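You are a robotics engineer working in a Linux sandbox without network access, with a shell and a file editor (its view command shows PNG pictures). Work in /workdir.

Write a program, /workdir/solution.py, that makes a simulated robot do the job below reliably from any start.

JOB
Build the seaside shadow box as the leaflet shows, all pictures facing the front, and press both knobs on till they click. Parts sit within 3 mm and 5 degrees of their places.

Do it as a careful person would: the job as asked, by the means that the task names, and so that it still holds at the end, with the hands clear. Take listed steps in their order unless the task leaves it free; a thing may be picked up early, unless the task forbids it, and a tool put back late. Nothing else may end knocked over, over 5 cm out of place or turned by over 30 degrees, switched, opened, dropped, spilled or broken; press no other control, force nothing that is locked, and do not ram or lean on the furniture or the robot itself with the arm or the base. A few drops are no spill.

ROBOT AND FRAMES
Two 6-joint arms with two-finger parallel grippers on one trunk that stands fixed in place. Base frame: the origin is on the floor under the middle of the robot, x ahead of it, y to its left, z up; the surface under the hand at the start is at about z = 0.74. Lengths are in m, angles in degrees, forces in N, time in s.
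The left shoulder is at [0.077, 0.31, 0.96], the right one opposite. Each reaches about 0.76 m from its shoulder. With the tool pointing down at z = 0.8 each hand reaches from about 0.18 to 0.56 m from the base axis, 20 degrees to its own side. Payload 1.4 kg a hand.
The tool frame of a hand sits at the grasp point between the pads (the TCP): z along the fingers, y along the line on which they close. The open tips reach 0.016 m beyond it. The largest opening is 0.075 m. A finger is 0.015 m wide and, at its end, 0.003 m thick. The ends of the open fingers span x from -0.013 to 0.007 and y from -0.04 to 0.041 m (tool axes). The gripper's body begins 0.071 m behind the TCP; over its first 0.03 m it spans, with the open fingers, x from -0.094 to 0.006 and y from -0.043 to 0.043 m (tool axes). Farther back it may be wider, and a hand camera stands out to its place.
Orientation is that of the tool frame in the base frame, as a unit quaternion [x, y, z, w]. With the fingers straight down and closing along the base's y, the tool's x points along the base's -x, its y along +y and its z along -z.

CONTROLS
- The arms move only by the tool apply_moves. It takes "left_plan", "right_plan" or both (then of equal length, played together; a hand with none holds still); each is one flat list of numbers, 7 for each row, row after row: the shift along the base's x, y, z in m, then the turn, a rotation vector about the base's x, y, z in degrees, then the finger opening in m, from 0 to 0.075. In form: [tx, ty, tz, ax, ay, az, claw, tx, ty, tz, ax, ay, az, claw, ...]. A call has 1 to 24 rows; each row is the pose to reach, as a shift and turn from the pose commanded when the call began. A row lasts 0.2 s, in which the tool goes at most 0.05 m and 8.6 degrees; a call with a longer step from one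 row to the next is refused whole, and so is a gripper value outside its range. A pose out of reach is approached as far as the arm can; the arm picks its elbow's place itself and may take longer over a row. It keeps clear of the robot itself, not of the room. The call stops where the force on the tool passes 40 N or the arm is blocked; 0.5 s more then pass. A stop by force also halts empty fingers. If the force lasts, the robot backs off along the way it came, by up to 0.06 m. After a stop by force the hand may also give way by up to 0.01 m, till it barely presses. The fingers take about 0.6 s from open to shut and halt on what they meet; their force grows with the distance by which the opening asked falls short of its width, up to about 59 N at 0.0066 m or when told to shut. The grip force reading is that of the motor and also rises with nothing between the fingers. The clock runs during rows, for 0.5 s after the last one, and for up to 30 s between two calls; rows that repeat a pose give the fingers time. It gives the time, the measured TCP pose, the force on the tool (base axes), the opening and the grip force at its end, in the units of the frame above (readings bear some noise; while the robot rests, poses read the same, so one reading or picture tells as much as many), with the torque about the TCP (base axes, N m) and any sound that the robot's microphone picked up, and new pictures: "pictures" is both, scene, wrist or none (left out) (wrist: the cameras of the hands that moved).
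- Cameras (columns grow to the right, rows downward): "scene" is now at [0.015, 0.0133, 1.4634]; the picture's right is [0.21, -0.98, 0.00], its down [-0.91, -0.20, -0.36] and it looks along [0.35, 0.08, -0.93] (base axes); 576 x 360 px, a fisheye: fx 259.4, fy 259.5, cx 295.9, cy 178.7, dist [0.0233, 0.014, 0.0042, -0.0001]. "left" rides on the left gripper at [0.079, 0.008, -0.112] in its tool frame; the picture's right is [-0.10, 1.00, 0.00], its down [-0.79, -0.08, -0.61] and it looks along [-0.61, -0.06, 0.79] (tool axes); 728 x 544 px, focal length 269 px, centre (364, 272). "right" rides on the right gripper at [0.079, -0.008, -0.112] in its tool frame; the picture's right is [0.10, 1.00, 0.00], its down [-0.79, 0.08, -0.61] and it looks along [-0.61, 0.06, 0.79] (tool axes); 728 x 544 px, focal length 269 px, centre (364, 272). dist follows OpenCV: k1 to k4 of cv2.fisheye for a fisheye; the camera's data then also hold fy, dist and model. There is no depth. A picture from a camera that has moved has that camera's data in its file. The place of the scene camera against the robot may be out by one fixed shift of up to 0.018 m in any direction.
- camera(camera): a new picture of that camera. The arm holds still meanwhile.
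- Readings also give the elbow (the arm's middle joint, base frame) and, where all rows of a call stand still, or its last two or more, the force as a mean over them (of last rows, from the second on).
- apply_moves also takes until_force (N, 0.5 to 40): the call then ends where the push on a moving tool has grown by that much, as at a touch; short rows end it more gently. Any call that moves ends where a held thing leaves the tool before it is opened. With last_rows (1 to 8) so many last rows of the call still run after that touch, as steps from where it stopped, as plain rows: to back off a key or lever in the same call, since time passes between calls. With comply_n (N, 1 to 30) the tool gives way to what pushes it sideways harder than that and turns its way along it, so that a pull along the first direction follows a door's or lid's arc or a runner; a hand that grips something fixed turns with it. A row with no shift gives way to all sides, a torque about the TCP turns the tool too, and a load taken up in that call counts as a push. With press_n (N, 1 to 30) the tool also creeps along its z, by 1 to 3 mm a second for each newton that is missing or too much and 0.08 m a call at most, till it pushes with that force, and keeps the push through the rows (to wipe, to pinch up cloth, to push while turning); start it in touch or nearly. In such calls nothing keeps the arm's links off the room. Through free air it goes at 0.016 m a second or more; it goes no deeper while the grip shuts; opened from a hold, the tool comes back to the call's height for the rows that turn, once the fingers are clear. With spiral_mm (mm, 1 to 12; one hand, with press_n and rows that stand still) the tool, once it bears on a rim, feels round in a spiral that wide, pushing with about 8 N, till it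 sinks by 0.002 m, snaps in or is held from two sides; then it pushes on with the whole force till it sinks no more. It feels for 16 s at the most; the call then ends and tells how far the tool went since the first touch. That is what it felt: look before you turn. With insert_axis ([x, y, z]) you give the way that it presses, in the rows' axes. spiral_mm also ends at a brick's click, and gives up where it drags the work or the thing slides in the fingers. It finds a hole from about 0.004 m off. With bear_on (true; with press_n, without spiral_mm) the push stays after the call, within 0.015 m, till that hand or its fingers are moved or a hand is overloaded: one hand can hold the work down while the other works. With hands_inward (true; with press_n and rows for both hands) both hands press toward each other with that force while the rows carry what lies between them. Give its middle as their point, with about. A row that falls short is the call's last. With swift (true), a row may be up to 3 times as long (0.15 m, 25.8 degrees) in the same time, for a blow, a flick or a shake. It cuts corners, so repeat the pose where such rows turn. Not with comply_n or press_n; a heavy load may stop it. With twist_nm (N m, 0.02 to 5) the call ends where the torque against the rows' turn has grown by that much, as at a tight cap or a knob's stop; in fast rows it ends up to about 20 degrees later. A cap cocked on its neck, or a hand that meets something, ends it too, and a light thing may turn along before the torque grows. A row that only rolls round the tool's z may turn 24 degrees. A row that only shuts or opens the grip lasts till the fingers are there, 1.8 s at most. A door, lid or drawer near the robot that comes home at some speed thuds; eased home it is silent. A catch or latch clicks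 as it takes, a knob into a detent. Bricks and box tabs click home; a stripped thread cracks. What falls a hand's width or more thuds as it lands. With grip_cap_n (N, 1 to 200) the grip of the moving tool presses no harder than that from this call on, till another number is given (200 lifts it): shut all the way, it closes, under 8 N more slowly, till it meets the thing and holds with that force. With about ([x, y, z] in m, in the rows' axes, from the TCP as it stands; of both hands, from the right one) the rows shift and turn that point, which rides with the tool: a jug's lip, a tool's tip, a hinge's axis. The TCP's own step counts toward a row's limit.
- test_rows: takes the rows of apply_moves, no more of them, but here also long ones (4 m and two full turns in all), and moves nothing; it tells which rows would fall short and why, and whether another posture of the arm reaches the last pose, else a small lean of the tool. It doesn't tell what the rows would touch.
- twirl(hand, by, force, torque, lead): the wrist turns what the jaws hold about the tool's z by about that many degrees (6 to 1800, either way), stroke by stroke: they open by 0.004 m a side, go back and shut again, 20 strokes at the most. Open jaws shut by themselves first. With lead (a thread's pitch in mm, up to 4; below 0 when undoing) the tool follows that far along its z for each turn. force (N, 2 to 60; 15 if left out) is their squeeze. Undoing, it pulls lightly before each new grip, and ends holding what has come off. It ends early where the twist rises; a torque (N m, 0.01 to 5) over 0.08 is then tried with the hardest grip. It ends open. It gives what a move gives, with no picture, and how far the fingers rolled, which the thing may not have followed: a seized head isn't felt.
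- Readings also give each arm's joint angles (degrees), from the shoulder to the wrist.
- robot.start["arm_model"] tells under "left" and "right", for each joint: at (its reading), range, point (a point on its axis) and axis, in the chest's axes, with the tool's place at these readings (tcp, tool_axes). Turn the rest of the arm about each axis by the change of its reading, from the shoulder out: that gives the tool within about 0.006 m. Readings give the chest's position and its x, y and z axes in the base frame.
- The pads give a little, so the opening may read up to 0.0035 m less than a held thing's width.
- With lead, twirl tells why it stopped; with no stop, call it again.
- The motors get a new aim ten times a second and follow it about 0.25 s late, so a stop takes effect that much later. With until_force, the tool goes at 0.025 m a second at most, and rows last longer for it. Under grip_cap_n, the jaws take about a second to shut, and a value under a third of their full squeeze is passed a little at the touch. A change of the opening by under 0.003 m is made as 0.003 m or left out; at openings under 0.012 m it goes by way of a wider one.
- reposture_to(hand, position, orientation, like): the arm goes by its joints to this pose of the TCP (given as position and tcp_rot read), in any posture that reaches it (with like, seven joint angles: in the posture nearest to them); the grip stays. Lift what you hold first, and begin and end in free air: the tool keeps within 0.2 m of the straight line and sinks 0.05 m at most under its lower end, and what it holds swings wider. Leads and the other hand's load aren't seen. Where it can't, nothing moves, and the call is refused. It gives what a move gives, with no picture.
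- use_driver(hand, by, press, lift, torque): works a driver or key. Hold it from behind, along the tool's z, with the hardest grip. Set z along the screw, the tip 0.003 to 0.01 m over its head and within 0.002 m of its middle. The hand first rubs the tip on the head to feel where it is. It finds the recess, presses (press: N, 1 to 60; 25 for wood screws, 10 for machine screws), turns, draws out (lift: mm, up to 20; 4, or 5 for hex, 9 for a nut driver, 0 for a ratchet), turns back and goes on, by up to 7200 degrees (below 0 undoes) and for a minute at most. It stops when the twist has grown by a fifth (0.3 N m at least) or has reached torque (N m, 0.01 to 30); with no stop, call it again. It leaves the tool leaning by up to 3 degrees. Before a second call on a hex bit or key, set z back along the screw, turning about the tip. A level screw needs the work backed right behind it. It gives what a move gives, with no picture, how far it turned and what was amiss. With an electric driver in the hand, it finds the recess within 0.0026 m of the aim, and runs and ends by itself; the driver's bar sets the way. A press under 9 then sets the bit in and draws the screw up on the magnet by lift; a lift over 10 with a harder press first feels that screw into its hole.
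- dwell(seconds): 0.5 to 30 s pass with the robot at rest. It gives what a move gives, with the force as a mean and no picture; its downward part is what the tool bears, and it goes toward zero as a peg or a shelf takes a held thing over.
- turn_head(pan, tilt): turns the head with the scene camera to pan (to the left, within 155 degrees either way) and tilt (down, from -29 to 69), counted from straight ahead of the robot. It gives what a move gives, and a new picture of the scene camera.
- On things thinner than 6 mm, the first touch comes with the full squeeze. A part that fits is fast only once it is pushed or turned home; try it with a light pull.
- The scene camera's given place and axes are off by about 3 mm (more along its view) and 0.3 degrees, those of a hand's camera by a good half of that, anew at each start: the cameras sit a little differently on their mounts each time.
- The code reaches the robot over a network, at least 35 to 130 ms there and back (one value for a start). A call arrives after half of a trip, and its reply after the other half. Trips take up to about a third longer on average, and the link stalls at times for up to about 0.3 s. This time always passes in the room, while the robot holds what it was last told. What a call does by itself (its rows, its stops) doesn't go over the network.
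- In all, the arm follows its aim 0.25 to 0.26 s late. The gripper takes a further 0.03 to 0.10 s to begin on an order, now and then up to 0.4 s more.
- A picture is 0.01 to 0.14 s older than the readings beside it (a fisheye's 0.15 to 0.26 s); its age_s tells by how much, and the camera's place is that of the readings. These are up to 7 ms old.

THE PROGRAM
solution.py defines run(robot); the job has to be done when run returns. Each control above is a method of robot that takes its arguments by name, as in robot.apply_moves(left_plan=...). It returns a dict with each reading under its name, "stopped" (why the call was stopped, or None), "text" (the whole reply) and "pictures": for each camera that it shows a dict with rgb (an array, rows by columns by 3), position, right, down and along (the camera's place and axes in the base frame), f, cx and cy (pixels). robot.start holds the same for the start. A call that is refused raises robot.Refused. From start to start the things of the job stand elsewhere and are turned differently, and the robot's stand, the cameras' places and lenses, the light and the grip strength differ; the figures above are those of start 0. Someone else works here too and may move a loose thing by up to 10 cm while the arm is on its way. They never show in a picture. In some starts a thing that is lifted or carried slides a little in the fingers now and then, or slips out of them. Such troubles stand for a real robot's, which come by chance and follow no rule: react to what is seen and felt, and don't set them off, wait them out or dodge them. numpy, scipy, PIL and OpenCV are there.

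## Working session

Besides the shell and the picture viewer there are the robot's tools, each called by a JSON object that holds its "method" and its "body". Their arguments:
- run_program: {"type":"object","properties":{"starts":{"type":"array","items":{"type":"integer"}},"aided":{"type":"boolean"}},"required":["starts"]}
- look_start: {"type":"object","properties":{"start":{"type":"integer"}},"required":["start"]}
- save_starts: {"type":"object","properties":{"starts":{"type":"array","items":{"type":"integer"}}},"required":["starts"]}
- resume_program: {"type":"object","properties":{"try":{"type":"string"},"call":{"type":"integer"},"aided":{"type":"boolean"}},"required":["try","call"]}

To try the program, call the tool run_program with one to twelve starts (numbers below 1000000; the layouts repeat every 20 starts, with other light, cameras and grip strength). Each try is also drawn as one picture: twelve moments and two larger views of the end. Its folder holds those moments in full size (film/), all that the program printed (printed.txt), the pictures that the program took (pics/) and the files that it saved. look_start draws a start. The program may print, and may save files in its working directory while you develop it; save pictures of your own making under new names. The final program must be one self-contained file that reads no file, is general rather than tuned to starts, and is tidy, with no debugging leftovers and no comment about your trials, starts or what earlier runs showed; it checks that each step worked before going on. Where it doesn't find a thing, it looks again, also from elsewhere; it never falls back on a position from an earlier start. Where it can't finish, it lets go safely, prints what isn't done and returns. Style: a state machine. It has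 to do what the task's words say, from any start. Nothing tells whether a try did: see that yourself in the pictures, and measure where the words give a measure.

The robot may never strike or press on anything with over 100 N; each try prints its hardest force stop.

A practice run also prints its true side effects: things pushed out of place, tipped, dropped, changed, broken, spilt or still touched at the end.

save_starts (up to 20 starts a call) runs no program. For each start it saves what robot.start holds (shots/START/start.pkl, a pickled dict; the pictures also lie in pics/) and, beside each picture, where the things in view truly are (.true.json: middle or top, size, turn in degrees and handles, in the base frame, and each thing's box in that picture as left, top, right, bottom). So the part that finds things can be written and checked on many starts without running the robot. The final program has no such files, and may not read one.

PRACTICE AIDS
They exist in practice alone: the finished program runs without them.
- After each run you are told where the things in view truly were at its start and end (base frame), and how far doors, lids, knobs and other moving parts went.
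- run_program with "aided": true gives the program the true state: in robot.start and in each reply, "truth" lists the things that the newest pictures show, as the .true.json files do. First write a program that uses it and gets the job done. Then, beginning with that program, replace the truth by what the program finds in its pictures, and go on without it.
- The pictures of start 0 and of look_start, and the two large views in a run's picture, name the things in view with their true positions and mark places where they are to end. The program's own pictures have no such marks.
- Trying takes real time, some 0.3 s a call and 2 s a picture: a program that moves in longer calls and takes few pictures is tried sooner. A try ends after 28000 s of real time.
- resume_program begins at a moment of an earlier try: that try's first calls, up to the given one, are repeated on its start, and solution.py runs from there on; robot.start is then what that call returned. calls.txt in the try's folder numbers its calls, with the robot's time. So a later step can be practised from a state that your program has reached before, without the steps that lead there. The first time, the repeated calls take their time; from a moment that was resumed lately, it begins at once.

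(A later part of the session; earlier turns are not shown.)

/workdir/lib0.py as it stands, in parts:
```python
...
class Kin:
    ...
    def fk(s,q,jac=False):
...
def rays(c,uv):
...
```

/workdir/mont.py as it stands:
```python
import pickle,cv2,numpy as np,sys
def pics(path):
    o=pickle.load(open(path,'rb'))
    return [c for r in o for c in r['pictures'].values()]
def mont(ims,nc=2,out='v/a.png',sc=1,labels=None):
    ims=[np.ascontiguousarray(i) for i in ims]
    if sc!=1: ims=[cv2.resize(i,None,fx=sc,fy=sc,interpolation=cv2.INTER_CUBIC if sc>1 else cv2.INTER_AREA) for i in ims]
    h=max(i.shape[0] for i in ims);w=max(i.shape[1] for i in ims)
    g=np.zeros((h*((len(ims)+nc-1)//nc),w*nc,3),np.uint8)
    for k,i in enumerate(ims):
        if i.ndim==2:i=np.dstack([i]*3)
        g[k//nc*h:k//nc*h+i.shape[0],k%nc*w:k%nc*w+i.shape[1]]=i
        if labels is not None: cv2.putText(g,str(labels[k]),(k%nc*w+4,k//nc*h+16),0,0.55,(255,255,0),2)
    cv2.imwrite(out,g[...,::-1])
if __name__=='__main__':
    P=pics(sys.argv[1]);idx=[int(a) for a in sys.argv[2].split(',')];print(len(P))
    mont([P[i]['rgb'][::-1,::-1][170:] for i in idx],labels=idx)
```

```bash
cd /workdir; python3 -c "
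import pickle,numpy as np
np.set_printoptions(precision=2,suppress=True,linewidth=200)
log=pickle.load(open('runs/006_start10/log.pkl','rb'))
q0=log[20][1]
for j in range(6):
    L=[l for l in log if l[0]=='j%d'%j]
    print('j',j);print(' cmd',np.array([l[1][j]-q0[j] for l in L]));print(' got',np.array([l[2][j]-q0[j] for l in L]))
L=[l for l in log if l[0]=='r']
for a,b in list(zip(L,L[1:]))[:22]: print(b[1]-a[2],' moved',b[2]-a[2],' err',b[2]-b[1],b[4])
print([l[5] for l in log[:5]])
"
```

```text
j 0
 cmd [ 0.25  0.5   0.75  1.    1.25  1.5   2.    2.5   2.    1.5   1.    0.5   0.25  0.   -0.25 -0.5  -1.   -1.5  -2.   -2.5   0.  ]
 got [ 0.19  0.29  0.59  0.89  1.09  1.19  1.79  2.29  2.09  1.69  1.19  0.69  0.39  0.19 -0.01 -0.21 -0.91 -1.41 -1.81 -2.31 -0.21]
j 1
 cmd [ 0.25  0.5   0.75  1.    1.25  1.5   2.    2.5   2.    1.5   1.    0.5   0.25  0.   -0.25 -0.5  -1.   -1.5  -2.   -2.5   0.  ]
 got [-0.09  0.01  0.01  0.91  0.91  1.11  1.11  1.71  1.71  1.71  1.61  1.41  0.81  0.81  0.31  0.41  0.01 -0.59 -0.99 -1.89 -1.29]
j 2
 cmd [ 0.25  0.5   0.75  1.    1.25  1.5   2.    2.5   2.    1.5   1.    0.5   0.25  0.   -0.25 -0.5  -1.   -1.5  -2.   -2.5   0.  ]
 got [ 0.85  0.85  1.35  1.55  1.55  1.75  2.55  2.25  2.05  1.55  1.45  0.75  0.05 -0.15 -0.65 -0.65 -0.95 -1.15 -2.05 -2.85 -1.45]
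j 3
 cmd [ 0.25  0.5   0.75  1.    1.25  1.5   2.    2.5   2.    1.5   1.    0.5   0.25  0.   -0.25 -0.5  -1.   -1.5  -2.   -2.5   0.  ]
 got [ 0.54  0.54  0.74  0.74  1.74  1.64  1.74  2.04  1.94  1.74  1.44  0.84  0.84 -0.06  0.04 -0.46 -0.76 -0.86 -1.46 -2.06  0.04]
j 4
 cmd [ 0.25  0.5   0.75  1.    1.25  1.5   2.    2.5   2.    1.5   1.    0.5   0.25  0.   -0.25 -0.5  -1.   -1.5  -2.   -2.5   0.  ]
 got [-0.   0.2  0.6  0.6  0.6  1.3  1.6  2.3  2.2  1.8  1.5  1.1  0.7  0.3  0.3 -0.  -0.3 -1.1 -1.5 -2.1 -0.4]
j 5
 cmd [ 0.25  0.5   0.75  1.    1.25  1.5   2.    2.5   2.    1.5   1.    0.5   0.25  0.   -0.25 -0.5  -1.   -1.5  -2.   -2.5   0.  ]
 got [ 0.09  0.39  0.39  0.59  0.59  1.39  1.59  2.29  2.29  1.69  1.69  1.09  0.59  0.49  0.09 -0.01 -0.71 -1.11 -1.81 -2.01 -0.41]
[ 1.86  1.31 -1.8  -2.03 -0.53  0.07]  moved [ 1.8  0.9 -2.1 -1.2 -0.3  0. ]  err [-0.06 -0.41 -0.3   0.83  0.23 -0.07] [-2.4, 3.6, -1.2]
[-5.38 -1.34 -0.52 -0.03 -0.11 -0.47]  moved [-5.3 -0.4 -0.4 -0.2  0.  -0.3]  err [ 0.08  0.94  0.12 -0.17  0.11  0.17] [1.0, -0.9, -1.5]
[ 4.02  0.95  1.56  3.31 -0.29  0.84]  moved [ 4.  -0.2  2.7  2.3  0.   0.7]  err [-0.02 -1.15  1.14 -1.01  0.29 -0.14] [-0.3, 0.9, -0.3]
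[ 0.76 -0.27 -2.06 -2.42  0.02 -0.06]  moved [ 0.5 -0.1 -1.1 -2.7 -0.1  0. ]  err [-0.26  0.17  0.96 -0.28 -0.12  0.06] [-1.5, 1.6, -0.8]
[-2.61 -0.63 -0.09  2.47  1.13  0.14]  moved [-2.4  0.2 -0.2  2.1  0.9  0. ]  err [ 0.21  0.83 -0.11 -0.37 -0.23 -0.14] [-0.4, 0.6, -2.2]
[ 0.32 -0.71  1.53  1.8  -1.98  1.88]  moved [ 0.2 -0.1  1.2  1.1 -1.5  1.6]  err [-0.12  0.61 -0.33 -0.7   0.48 -0.28] [1.8, -1.0, 0.5]
[ 3.12  0.76 -0.45 -2.01  3.59  0.95]  moved [ 3.   0.  -0.1 -2.   3.4  0.8]  err [-0.12 -0.76  0.35  0.01 -0.19 -0.15] [1.1, 0.6, 0.3]
[ 0.81  1.56 -0.21 -1.35 -2.   -1.81]  moved [ 0.7  1.  -0.1 -1.4 -1.5 -1.7]  err [-0.11 -0.56  0.11 -0.05  0.5   0.11] [-2.4, 2.4, -0.4]
[-4.53 -0.82 -0.    2.91 -2.27 -2.08]  moved [-4.5  0.1 -0.1  2.7 -1.8 -1.6]  err [ 0.03  0.92 -0.1  -0.21  0.47  0.48] [0.8, -2.6, 0.5]
[ 1.25 -3.27  2.06 -1.58  1.8   0.12]  moved [ 1.1 -2.4  1.4 -1.2  1.6  0. ]  err [-0.15  0.87 -0.66  0.38 -0.2  -0.12] [0.2, 0.2, -0.2]
[ 3.18  2.87 -1.   -2.94 -0.22  1.53]  moved [ 3.2  1.7 -0.1 -2.9 -0.1  1.4]  err [ 0.02 -1.17  0.9   0.04  0.12 -0.13] [-0.1, -0.1, 0.1]
[-0.89 -1.74  0.88  1.28 -1.19  0.51]  moved [-0.5 -1.1  1.5  0.5 -0.9  0.1]  err [ 0.39  0.64  0.62 -0.78  0.29 -0.41] [2.3, -2.2, 0.4]
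[-1.82  3.29 -3.07  1.81  0.14 -2.63]  moved [-1.6  2.4 -2.1  1.2  0.2 -2.4]  err [ 0.22 -0.89  0.97 -0.61  0.06  0.23] [-5.0, 4.7, -0.2]
[-2.21 -1.17 -0.38  3.51 -0.63  3.94]  moved [-2.  -0.4  0.   2.8 -0.3  3.9]  err [ 0.21  0.77  0.38 -0.71  0.33 -0.04] [2.1, -2.8, 0.2]
[ 1.27  0.65 -1.9  -2.34  1.18 -0.94]  moved [ 1.   0.4 -2.2 -1.9  0.9 -0.8]  err [-0.27 -0.25 -0.3   0.44 -0.28  0.14] [-2.3, 2.9, -0.1]
[ 0.95 -2.99 -1.06 -1.44  0.66 -0.21]  moved [ 1.  -1.6 -0.6 -1.8  0.2  0.1]  err [ 0.05  1.39  0.46 -0.36 -0.46  0.31] [0.4, 0.0, -0.5]
[-0.54 -2.12  2.86  0.54 -1.37 -0.86]  moved [-0.3 -1.4  3.2 -0.1 -0.9 -0.5]  err [ 0.24  0.72  0.34 -0.64  0.47  0.36] [2.3, -2.5, 0.5]
[-3.37  1.47 -2.52  2.73  0.49 -0.99]  moved [-3.4  1.1 -2.8  2.6  0.2 -0.6]  err [-0.03 -0.37 -0.28 -0.13 -0.29  0.39] [-1.0, 1.6, 0.3]
[ 4.45 -1.35  3.28  1.05  1.67  1.06]  moved [ 4.2 -0.5  3.6  0.   1.4  0.8]  err [-0.25  0.85  0.32 -1.05 -0.27 -0.26] [2.1, -2.6, 0.3]
[ 0.39  1.55 -2.34 -2.18 -1.2  -2.65]  moved [ 0.2  0.8 -2.2 -2.1 -0.8 -2.2]  err [-0.19 -0.75  0.14  0.08  0.4   0.45] [-0.7, 1.9, -0.6]
[-3.13 -0.12 -1.1   0.52 -1.76  1.11]  moved [-2.9  0.2 -1.   0.4 -1.3  0.9]  err [ 0.23  0.32  0.1  -0.12  0.46 -0.21] [-0.2, -0.8, -0.2]
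[2.44 1.27 0.73 3.23 3.21 1.53]  moved [2.1 0.9 0.2 3.1 3.  1.1]  err [-0.34 -0.37 -0.53 -0.13 -0.21 -0.43] [-2.7, 3.6, -0.4]
[6.0, 6.9, 7.9, 8.9, 9.9]
```

```bash
cd /workdir; python3 -c "
from lib0 import *
np.set_printoptions(precision=1,suppress=True,linewidth=200)
log=pickle.load(open('runs/006_start10/log.pkl','rb'))
K=Kin(pickle.load(open('shots/10/start.pkl','rb')),'left')
q0=log[20][1]
for l in log[14:21]+log[21:63]+log[130:142]:
    p,R=K.fk(l[1])
    print(l[0],'cmd',l[1]-q0,'err',l[2]-l[1],'cart',(l[3][0]-p)*1000,Rot.from_matrix(l[3][1]@R.T).as_rotvec(degrees=True),l[4])
"
```

```text
j0 cmd [-0.2  0.   0.   0.   0.   0. ] err [ 0.2 -0.1  0.5 -0.5  0.1 -0.1] cart [-1.3 -0.5 -1.3] [ 0.1 -0.1 -0.4] [0.6, -1.8, -0.6]
j0 cmd [-0.5  0.   0.   0.   0.   0. ] err [ 0.3 -0.1  0.4 -0.3  0.1 -0.1] cart [-1.3 -0.4 -1.4] [ 0.2  0.  -0.4] [-1.7, 1.8, -0.8]
j0 cmd [-1.  0.  0.  0.  0.  0.] err [ 0.1  0.   0.1 -0.1  0.1 -0. ] cart [-0.7 -0.4 -0.3] [ 0.2  0.  -0.2] [-0.9, 2.1, 0.2]
j0 cmd [-1.5  0.   0.   0.   0.   0. ] err [ 0.1  0.   0.  -0.1  0.1 -0.1] cart [-0.3 -0.4 -0.4] [ 0.1 -0.1 -0.2] [-0.8, 0.8, 0.0]
j0 cmd [-2.  0.  0.  0.  0.  0.] err [ 0.2  0.   0.  -0.1  0.1 -0. ] cart [-1.  -1.  -0.1] [ 0.1 -0.1 -0.3] [-1.1, 1.1, 0.0]
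j0 cmd [-2.5  0.   0.   0.   0.   0. ] err [ 0.2  0.1 -0.1  0.   0.1 -0. ] cart [-1.  -1.4 -0.1] [ 0.1 -0.1 -0.2] [-0.3, 0.4, 0.2]
j0 cmd [0. 0. 0. 0. 0. 0.] err [-0.2 -0.1 -0.2  0.1  0.1 -0. ] cart [1.4 1.  1.1] [ 0.  -0.2  0.1] [-1.8, 2.4, -0.7]
j1 cmd [0.  0.2 0.  0.  0.  0. ] err [-0.2 -0.3 -0.1 -0.2  0.1 -0. ] cart [2.  0.2 2.7] [-0.3 -0.4  0.1] [1.0, -0.1, 0.2]
j1 cmd [0.  0.5 0.  0.  0.  0. ] err [-0.2 -0.5 -0.2 -0.1  0.1 -0.1] cart [2.5 0.4 3.7] [-0.5 -0.6  0.2] [-2.2, 3.7, -0.6]
j1 cmd [0.  0.8 0.  0.  0.  0. ] err [-0.2 -0.7  0.  -0.3  0.1 -0. ] cart [ 2.2 -0.3  4.9] [-0.6 -0.7  0.1] [0.6, 0.6, 1.0]
j1 cmd [0. 1. 0. 0. 0. 0.] err [-0.1 -0.1 -0.5  0.4  0.1 -0. ] cart [1.2 0.8 2.3] [ 0.1 -0.2  0.2] [-1.6, 2.7, 0.2]
j1 cmd [0.  1.2 0.  0.  0.  0. ] err [-0.1 -0.3 -0.4  0.2  0.1 -0. ] cart [1.6 0.2 4. ] [-0.2 -0.4  0.2] [-0.3, 1.1, -0.1]
j1 cmd [0.  1.5 0.  0.  0.  0. ] err [-0.1 -0.4 -0.4  0.2  0.1 -0. ] cart [ 1.8 -0.2  4.3] [-0.3 -0.5  0.1] [-0.1, 1.9, -0.3]
j1 cmd [0. 2. 0. 0. 0. 0.] err [-0.1 -0.9 -0.1 -0.3  0.1 -0. ] cart [ 2.2 -0.9  6.2] [-0.8 -0.9  0.2] [0.5, -0.1, 1.0]
j1 cmd [0.  2.5 0.  0.  0.  0. ] err [-0.1 -0.8  0.  -0.2  0.1 -0. ] cart [ 1.8 -0.4  5.3] [-0.6 -0.7  0.2] [1.4, 0.1, 0.9]
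j1 cmd [0. 2. 0. 0. 0. 0.] err [-0.  -0.3  0.   0.   0.1 -0. ] cart [0.6 0.5 2.1] [-0.1 -0.3 -0. ] [-2.1, 2.6, -0.4]
j1 cmd [0.  1.5 0.  0.  0.  0. ] err [-0.1  0.2  0.   0.1  0.1 -0. ] cart [ 0.   1.5 -1.1] [ 0.3  0.1 -0. ] [0.1, 1.2, -0.2]
j1 cmd [0. 1. 0. 0. 0. 0.] err [-0.1  0.6  0.  -0.2  0.1 -0. ] cart [ 0.3  1.2 -4.7] [ 0.5  0.3 -0. ] [2.4, -0.8, 0.0]
j1 cmd [0.  0.5 0.  0.  0.  0. ] err [-0.1  0.9  0.  -0.1 -0.  -0. ] cart [-0.3  0.9 -6.4] [ 0.7  0.6 -0. ] [2.2, -1.4, 0.1]
j1 cmd [0.  0.2 0.  0.  0.  0. ] err [-0.   0.6  0.3 -0.4  0.1 -0. ] cart [-0.3  0.9 -5.1] [ 0.5  0.3 -0. ] [3.4, -1.8, 0.2]
j1 cmd [0. 0. 0. 0. 0. 0.] err [-0.   0.8  0.3 -0.2  0.1 -0. ] cart [-0.8  1.5 -6.9] [0.8 0.6 0. ] [0.0, 0.8, -1.1]
j1 cmd [ 0.  -0.2  0.   0.   0.   0. ] err [-0.   0.6  0.3 -0.5  0.1 -0. ] cart [ 0.2  0.6 -5.8] [0.4 0.2 0. ] [2.8, -2.4, 0.8]
j1 cmd [ 0.  -0.5  0.   0.   0.   0. ] err [-0.   0.9  0.2 -0.3  0.1 -0. ] cart [-0.5  0.9 -7.5] [0.7 0.5 0. ] [0.9, -0.1, -0.1]
j1 cmd [ 0. -1.  0.  0.  0.  0.] err [-0.   1.   0.1 -0.3 -0.  -0. ] cart [ 0.1  0.8 -7.6] [0.8 0.5 0. ] [1.3, -0.9, -0.2]
j1 cmd [ 0.  -1.5  0.   0.   0.   0. ] err [-0.1  0.9  0.  -0.2 -0.  -0.1] cart [ 0.4  0.9 -6.5] [0.6 0.5 0.1] [1.4, -1.7, -0.8]
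j1 cmd [ 0. -2.  0.  0.  0.  0.] err [-0.1  1.   0.1 -0.3 -0.  -0. ] cart [ 0.5  0.8 -7.2] [0.6 0.6 0.2] [1.8, -1.7, -0.4]
j1 cmd [ 0.  -2.5  0.   0.   0.   0. ] err [-0.2  0.6  0.3 -0.3 -0.  -0.1] cart [ 0.6  1.2 -5.9] [0.5 0.4 0.2] [2.3, -2.0, 0.3]
j1 cmd [0. 0. 0. 0. 0. 0.] err [-0.2 -1.3  0.6 -0.6 -0.  -0. ] cart [1.8 0.7 6.5] [-0.9 -0.7  0.2] [-0.2, 0.3, 1.0]
j2 cmd [0.  0.  0.2 0.  0.  0. ] err [-0.2 -0.8  0.6 -0.5 -0.  -0. ] cart [1.3 1.4 3. ] [-0.4 -0.5  0.2] [-1.5, 1.6, 0.1]
j2 cmd [0.  0.  0.5 0.  0.  0. ] err [-0.2 -0.7  0.3 -0.5  0.1 -0.1] cart [1.7 0.4 3.4] [-0.5 -0.5  0.2] [-1.4, 1.5, 0.8]
j2 cmd [0.  0.  0.8 0.  0.  0. ] err [-0.1 -0.8  0.6 -0.7  0.1 -0. ] cart [ 1.5 -0.2  2.7] [-0.6 -0.6  0.2] [0.0, -0.9, -0.1]
j2 cmd [0. 0. 1. 0. 0. 0.] err [-0.1 -0.7  0.5 -0.6  0.1 -0.1] cart [1.4 0.1 2.8] [-0.5 -0.6 -0. ] [-0.5, 0.9, 0.5]
j2 cmd [0.  0.  1.2 0.  0.  0. ] err [-0.  -0.7  0.3 -0.6  0.1 -0. ] cart [ 1.8 -0.8  3.7] [-0.6 -0.8 -0. ] [1.0, -0.7, -0.3]
j2 cmd [0.  0.  1.5 0.  0.  0. ] err [-0.  -0.6  0.2 -0.2  0.1 -0. ] cart [0.6 0.1 3. ] [-0.2 -0.4 -0. ] [-2.1, 4.0, -0.5]
j2 cmd [0. 0. 2. 0. 0. 0.] err [-0.  -0.6  0.5 -0.6  0.2 -0.1] cart [ 1.3 -0.1  2.2] [-0.5 -0.6 -0. ] [-1.0, 0.1, 1.5]
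j2 cmd [0.  0.  2.5 0.  0.  0. ] err [-0.1 -0.3 -0.3  0.   0.2 -0. ] cart [ 1.6 -0.2  3.1] [-0.3 -0.5 -0. ] [1.5, -0.6, 1.1]
j2 cmd [0. 0. 2. 0. 0. 0.] err [-0.  -0.2  0.   0.   0.2 -0. ] cart [0.3 1.  1.4] [ 0.1 -0.2 -0. ] [-1.5, 2.6, -0.9]
j2 cmd [0.  0.  1.5 0.  0.  0. ] err [-0.  -0.2  0.   0.1  0.1 -0. ] cart [0.2 0.8 1.2] [ 0.1 -0.1 -0. ] [-2.5, 2.4, -1.0]
j2 cmd [0. 0. 1. 0. 0. 0.] err [-0.1 -0.2  0.4 -0.3  0.1 -0.1] cart [ 0.3  0.8 -0.5] [ 0.1 -0.  -0. ] [0.2, 1.2, -0.7]
j2 cmd [0.  0.  0.5 0.  0.  0. ] err [-0.1 -0.1  0.2 -0.2  0.1 -0. ] cart [ 0.5  1.  -0.2] [ 0.  -0.1  0.2] [-0.6, 1.5, -1.5]
j2 cmd [0.  0.  0.2 0.  0.  0. ] err [-0.  -0.1 -0.2  0.1  0.1 -0. ] cart [0.1 0.3 1.5] [ 0.1 -0.1 -0. ] [-1.3, 1.1, 0.7]
j2 cmd [0. 0. 0. 0. 0. 0.] err [-0.  -0.1 -0.2  0.2 -0.  -0. ] cart [-0.1  0.1  1.5] [ 0.  -0.2  0. ] [0.4, 0.1, 0.3]
j2 cmd [ 0.   0.  -0.2  0.   0.   0. ] err [-0.1 -0.1 -0.4  0.3 -0.  -0. ] cart [0.9 0.1 2.2] [-0.1 -0.2  0. ] [-0.8, 0.2, -0.8]
j2 cmd [ 0.   0.  -0.5  0.   0.   0. ] err [-0.1 -0.1 -0.2  0.3 -0.  -0. ] cart [0.2 0.9 1.2] [0.1 0.1 0. ] [-2.6, 2.0, -0.8]
j2 cmd [ 0.  0. -1.  0.  0.  0.] err [-0.  0.  0.  0. -0. -0.] cart [-0.2  0.2 -0.2] [ 0.   0.1 -0. ] [0.0, 1.9, -0.8]
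j2 cmd [ 0.   0.  -1.5  0.   0.   0. ] err [-0.1 -0.1  0.3 -0.1 -0.  -0. ] cart [-0.   1.1 -0.9] [ 0.1  0.1 -0. ] [0.7, 0.1, -0.1]
j2 cmd [ 0.  0. -2.  0.  0.  0.] err [-0.   0.  -0.1  0.2 -0.  -0. ] cart [-0.   0.8  0.4] [0.1 0.1 0. ] [-2.4, 1.9, -0.5]
j2 cmd [ 0.   0.  -2.5  0.   0.   0. ] err [-0.   0.1 -0.4  0.3 -0.  -0. ] cart [0.3 0.1 0.9] [-0.1  0.  -0. ] [-1.3, 1.9, -1.4]
j2 cmd [0. 0. 0. 0. 0. 0.] err [-0.   0.1 -1.5  0.3  0.1 -0. ] cart [ 3.7 -3.3  5.3] [-0.8 -0.8  0. ] [-0.9, -0.3, 0.8]
r cmd [ 1.4  0.1 -1.1 -1.4 -0.7  0.3] err [-0.3  0.2  1.  -0.3 -0.1  0.1] cart [-0.9  4.  -5.7] [0.6 0.7 0.4] [-1.5, 1.6, -0.8]
r cmd [-1.5 -0.3 -0.2  0.8  0.3  0.5] err [ 0.2  0.8 -0.1 -0.4 -0.2 -0.1] cart [-0.5 -2.4 -5.6] [ 0.1  0.4 -0.3] [-0.4, 0.6, -2.2]
r cmd [-1.  -0.2  1.2  2.2 -1.9  2.3] err [-0.1  0.6 -0.3 -0.7  0.5 -0.3] cart [ 4.3 -1.1 -3.5] [-0.  -0.5 -0.1] [1.8, -1.0, 0.5]
r cmd [ 2.   1.2  0.4 -0.5  2.2  2.9] err [-0.1 -0.8  0.4  0.  -0.2 -0.1] cart [0.3 0.8 3.7] [-0.4 -0.2 -0.1] [1.1, 0.6, 0.3]
r cmd [ 2.7  2.   0.5 -1.8 -0.   1. ] err [-0.1 -0.6  0.1 -0.1  0.5  0.1] cart [2.1 1.2 3.6] [-0.1 -0.7  0.3] [-2.4, 2.4, -0.4]
r cmd [-1.9  0.6  0.6  1.  -1.8 -1. ] err [ 0.   0.9 -0.1 -0.2  0.5  0.5] cart [ 0.3  0.4 -6.3] [0.8 0.1 0.3] [0.8, -2.6, 0.5]
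r cmd [-0.7 -1.8  2.6 -0.7  0.5 -0.4] err [-0.2  0.9 -0.7  0.4 -0.2 -0.1] cart [ 0.6  0.2 -3.8] [0.3 0.5 0.1] [0.2, 0.2, -0.2]
r cmd [ 2.4  2.   1.  -3.3  0.1  1. ] err [ 0.  -1.2  0.9  0.   0.1 -0.1] cart [-1.   2.5  5.2] [-0.2 -0.3 -0.1] [-0.1, -0.1, 0.1]
r cmd [ 1.5 -0.9  2.7 -2.  -1.   1.4] err [ 0.4  0.6  0.6 -0.8  0.3 -0.4] cart [-1.  -0.9 -7.2] [ 0.5  0.1 -0.7] [2.3, -2.2, 0.4]
r cmd [ 0.1  3.   0.3 -0.9 -0.6 -1.6] err [ 0.2 -0.9  1.  -0.6  0.1  0.2] cart [-1.8 -0.5  2.3] [-0.3 -0.4 -0. ] [-5.0, 4.7, -0.2]
r cmd [-1.9  0.9  0.9  1.9 -1.1  2.5] err [ 0.2  0.8  0.4 -0.7  0.3 -0. ] cart [-0.3 -1.1 -6.9] [ 0.5  0.1 -0.3] [2.1, -2.8, 0.2]
r cmd [-0.4  2.4 -0.6 -1.1  0.4  1.5] err [-0.3 -0.2 -0.3  0.4 -0.3  0.1] cart [0.1 1.2 2.7] [-0.2  0.2  0.5] [-2.3, 2.9, -0.1]
```

```bash
cd /workdir; python3 -c "
from mont import *
P=pics('runs/006_start10/out.pkl')
I=[p['rgb'][::-1,::-1] for p in P];print(len(I))
mont([I[i][60:420,140:620] for i in (0,1,3,5,6,8)]+[I[i][100:460,140:620] for i in (10,11,12,13,14,16)],nc=3,labels=[0,1,3,5,6,8,10,11,12,13,14,16])
"
```

```text
17
```

View /workdir/v/a.png

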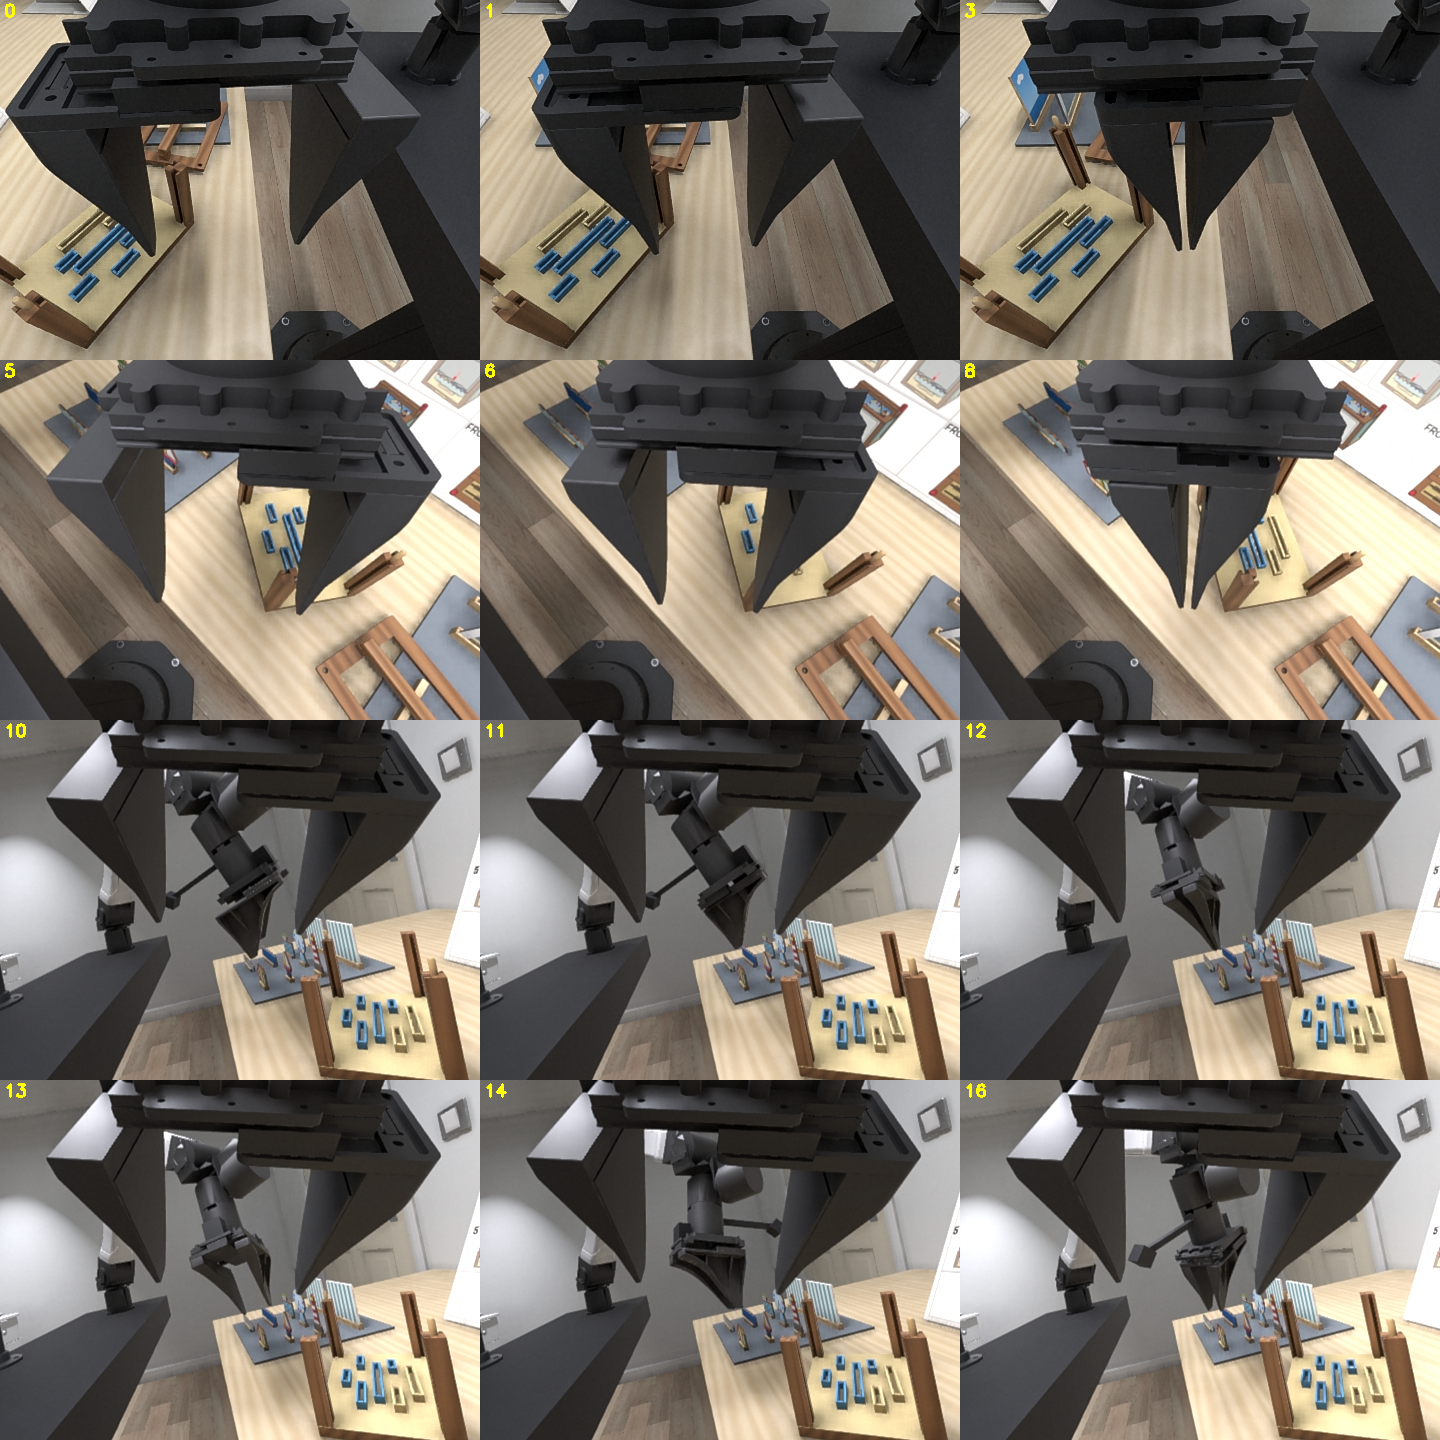

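```bash
cd /workdir; cat >> mont.py <<'E'
def zoom(im,x0,y0,x1,y1,s,gamma=1,grid=10):
    z=cv2.resize(im[y0:y1,x0:x1],None,fx=s,fy=s,interpolation=cv2.INTER_CUBIC)
    z=np.ascontiguousarray((255*(z/255.)**gamma).astype(np.uint8))
    if grid:
        for x in range(-(-x0//grid)*grid,x1,grid):
            X=int((x-x0+.5)*s);cv2.line(z,(X,0),(X,6),(255,255,0),1)
            if x%(2*grid)==0:cv2.putText(z,str(x),(X-12,18),0,0.38,(255,255,0),1)
        for y in range(-(-y0//grid)*grid,y1,grid):
            Y=int((y-y0+.5)*s);cv2.line(z,(0,Y),(6,Y),(255,255,0),1)
            if y%(2*grid)==0:cv2.putText(z,str(y),(8,Y+4),0,0.38,(255,255,0),1)
    return z
E
python3 -c "
from mont import *
P=pics('runs/006_start10/out.pkl')
I=[p['rgb'][::-1,::-1] for p in P]
o=pickle.load(open('runs/006_start10/out.pkl','rb'))
print([(r.get('left_width'),r.get('right_width')) for r in o]);print(o[-1].keys())
mont([zoom(I[5],170,130,370,330,3.6,0.6),zoom(I[7],220,130,420,330,3.6,.6),zoom(I[11],300,200,440,340,5.1,.5),zoom(I[13],300,200,440,340,5.1,.5)],nc=2)
"
```

```text
[(0.0749, 0.0749), (0.0502, 0.0749), (0.0251, 0.0749), (0.0042, 0.0749), (0.0, 0.0749), (0.0749, 0.0749), (0.0749, 0.0502), (0.0749, 0.0251), (0.0749, 0.0042), (0.0749, 0.0), (None, None), (None, None), (None, None), (None, None), (None, None), (None, None), (None, None)]
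dict_keys(['stopped', 'text', 'taken', 'pictures'])
```

View /workdir/v/a.png

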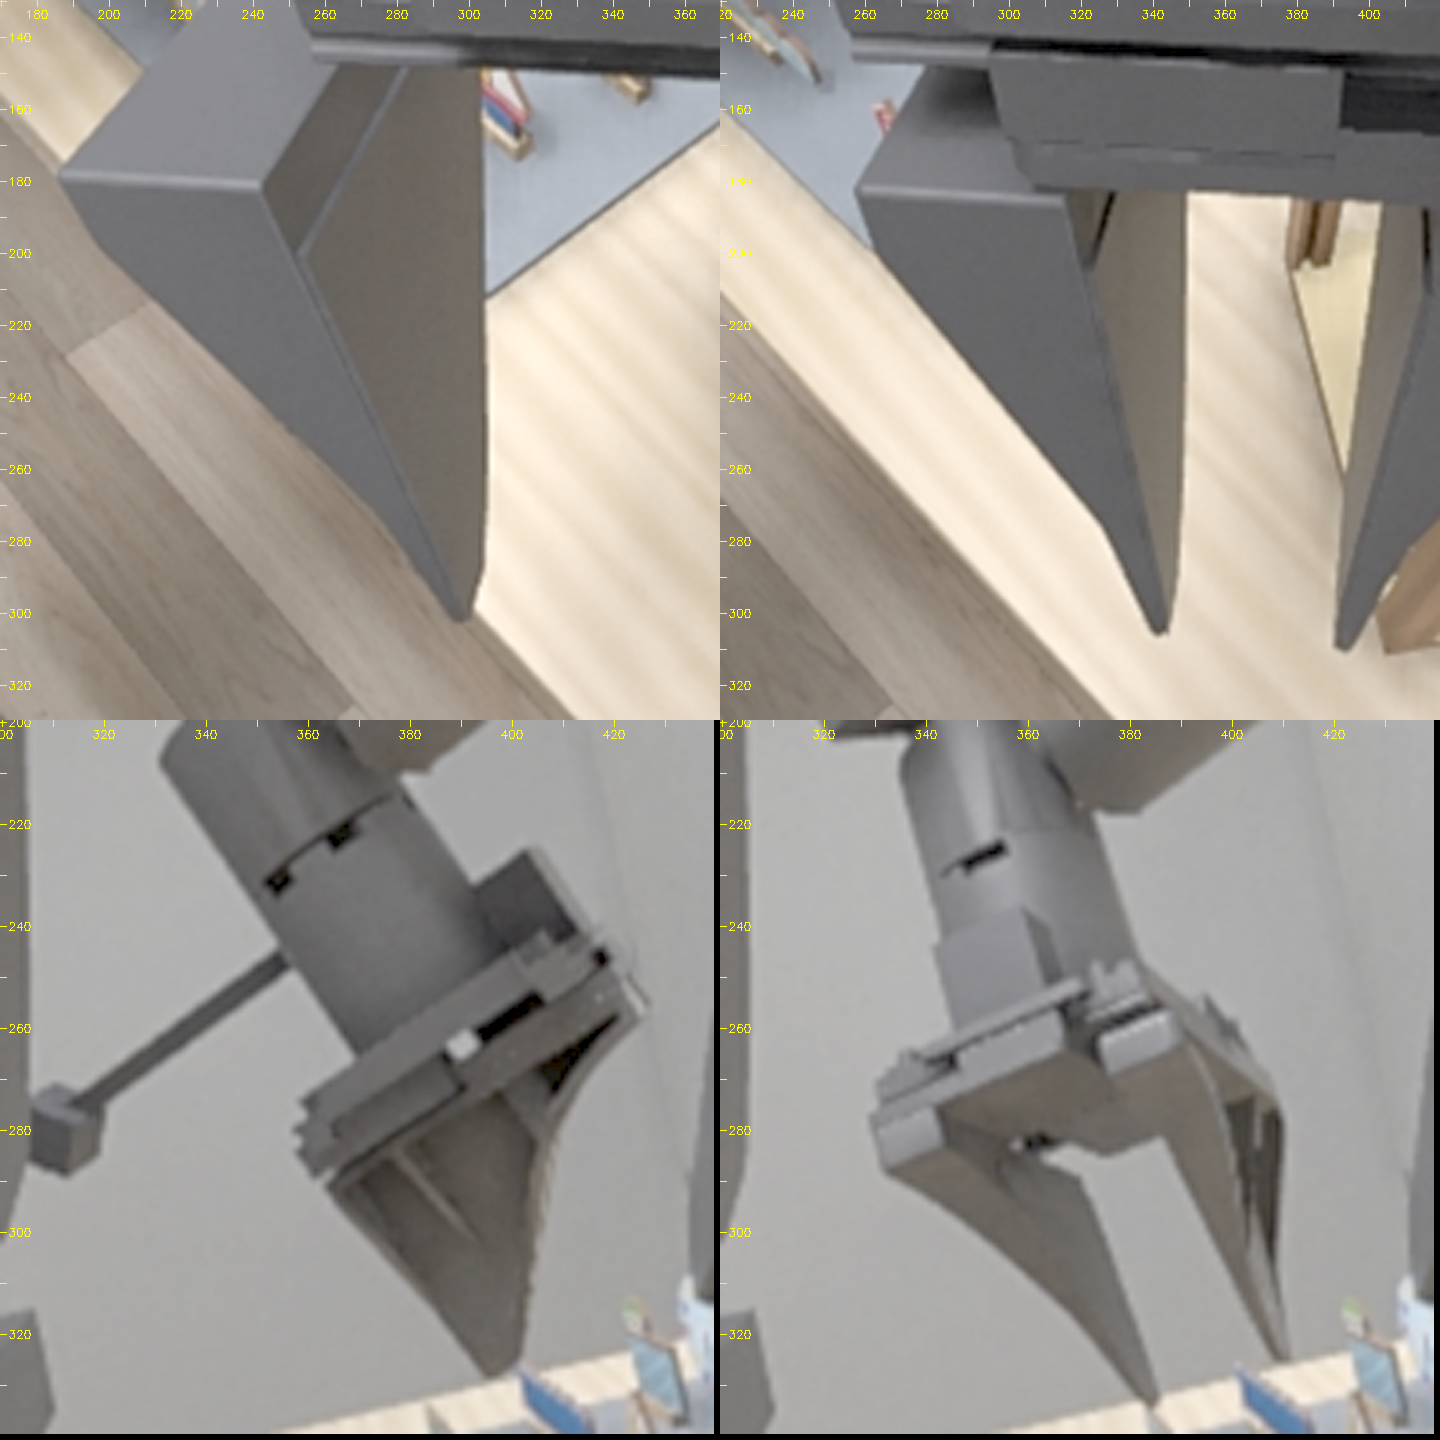

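```bash
cd /workdir; python3 -c "
from lib0 import *
np.set_printoptions(precision=2,suppress=True,linewidth=200)
o=pickle.load(open('runs/006_start10/out.pkl','rb'))
def camtool(r,side):
    c=r['pictures'][side];p=np.array(r[side+'_position']);R=Rot.from_quat(r[side+'_tcp_rot']).as_matrix()
    d=dict(c);d['position']=R.T@(c['position']-p)
    for k in('right','down','along'):d[k]=R.T@c[k]
    return d
for i,s in ((0,'left'),(3,'left'),(5,'right'),(7,'right')):
    d=camtool(o[i],s);print(d['position']*1000,d['right']*100,d['down']*100,d['along']*100,d['f'],d['cx'],d['cy'])
for s in range(0,20,4):
    st=pickle.load(open(f'shots/{s}/start.pkl','rb'))
    for sd in('left','right'):
        d=camtool(st,sd);print(s,d['position']*1000,d['right']*100,d['down']*100,d['along']*100,d['f'],d['cx'],d['cy'])
c=camtool(o[5],'right')
def ray(u,v): d=rays(c,[727-u,543-v])[0];return d/np.linalg.norm(d)
def tri(rs):
    A=sum(np.eye(3)-np.outer(d,d) for _,d in rs);b=sum((np.eye(3)-np.outer(d,d))@p for p,d in rs);return np.linalg.solve(A,b)
for a,b in(((186.5,178),(257.5,182.5)),((242.5,181.5),(315,185.5)),((197,197),(262,199)),((274,272),(326,276)),((297,302),(342,305.5))):
    print(tri([(c['position']-[0,0.03745,0],ray(*a)),(c['position']-[0,0.01255,0],ray(*b))])*1000)
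for uv in((300,301),(304,288),(305,260),(305,210),(304,150),(297,302),(253,202),(242.5,181.5)):
    d=ray(*uv);print(uv,(c['position']+d*(0.03745-c['position'][1])/d[1])*1000)
"
```

```text
[  79.05    8.7  -112.49] [-9.66 99.53  0.16] [-78.74  -7.54 -61.18] [-60.88  -6.04  79.11] 269.3 364.0 272.0
[  79.06    8.7  -112.59] [-9.7  99.53  0.13] [-78.72  -7.59 -61.2 ] [-60.9   -6.05  79.09] 269.3 364.0 272.0
[  78.82   -7.22 -112.45] [ 9.69 99.53  0.  ] [-78.76   7.66 -61.15] [-60.86   5.92  79.12] 269.3 364.0 272.0
[  79.05   -7.33 -112.21] [ 9.8  99.52 -0.08] [-78.65   7.69 -61.28] [-60.99   6.07  79.02] 269.3 364.0 272.0
0 [  79.69    7.31 -112.42] [-9.92 99.51  0.02] [-78.6   -7.82 -61.32] [-61.02  -6.1   78.99] 269.3 364.0 272.0
0 [  78.55   -8.37 -112.28] [ 9.62 99.53 -0.02] [-78.65   7.59 -61.29] [-61.     5.91  79.02] 269.3 364.0 272.0
4 [  79.71    8.24 -112.44] [-9.82 99.51 -0.15] [-78.72  -7.85 -61.16] [-60.87  -5.89  79.11] 269.3 364.0 272.0
4 [  79.06   -7.96 -112.39] [ 9.75 99.53 -0.11] [-78.79   7.65 -61.1 ] [-60.8    6.04  79.17] 269.3 364.0 272.0
8 [  77.78    7.59 -112.58] [-9.9  99.51 -0.04] [-78.65  -7.85 -61.26] [-60.96  -6.03  79.04] 269.3 364.0 272.0
8 [  78.8    -6.81 -112.39] [ 9.76 99.53  0.21] [-78.67   7.83 -61.24] [-60.97   5.81  79.06] 269.3 364.0 272.0
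12 [  79.94    7.39 -112.41] [-9.69 99.53 -0.14] [-78.71  -7.76 -61.2 ] [-60.92  -5.81  79.08] 269.3 364.0 272.0
12 [  78.86   -8.29 -112.65] [ 9.78 99.52 -0.07] [-78.77   7.69 -61.12] [-60.83   6.02  79.14] 269.3 364.0 272.0
16 [  79.93    7.98 -112.53] [-9.8  99.52 -0.19] [-78.61  -7.86 -61.3 ] [-61.01  -5.86  79.  ] 269.3 364.0 272.0
16 [  79.2    -8.14 -112.47] [ 9.66 99.54  0.06] [-78.71   7.67 -61.21] [-60.93   5.87  79.08] 269.3 364.0 272.0
[  3.82  23.1  -59.14]
[  3.48   3.61 -58.93]
[  1.92  24.85 -50.3 ]
[  5.77   4.71 -11.44]
[ 5.75 -1.19 14.78]
(300, 301) [ 0.33 37.45 22.95]
(304, 288) [-9.33 37.45 23.62]
(305, 260) [-21.25  37.45  11.25]
(305, 210) [-38.81  37.45 -12.23]
(304, 150) [-56.07  37.45 -38.44]
(297, 302) [ 3.82 37.45 18.32]
(253, 202) [  7.89  37.45 -54.05]
(242.5, 181.5) [  9.13  37.45 -62.89]
```

```bash
cd /workdir; python3 -c "
from mont import *
P=pics('runs/005_start2/out.pkl')
I=[p['rgb'][::-1,::-1] for p in P]
mont([zoom(I[4],210,230,510,460,4.6,0.8)],nc=1)
"
```

```text
(no output)
```

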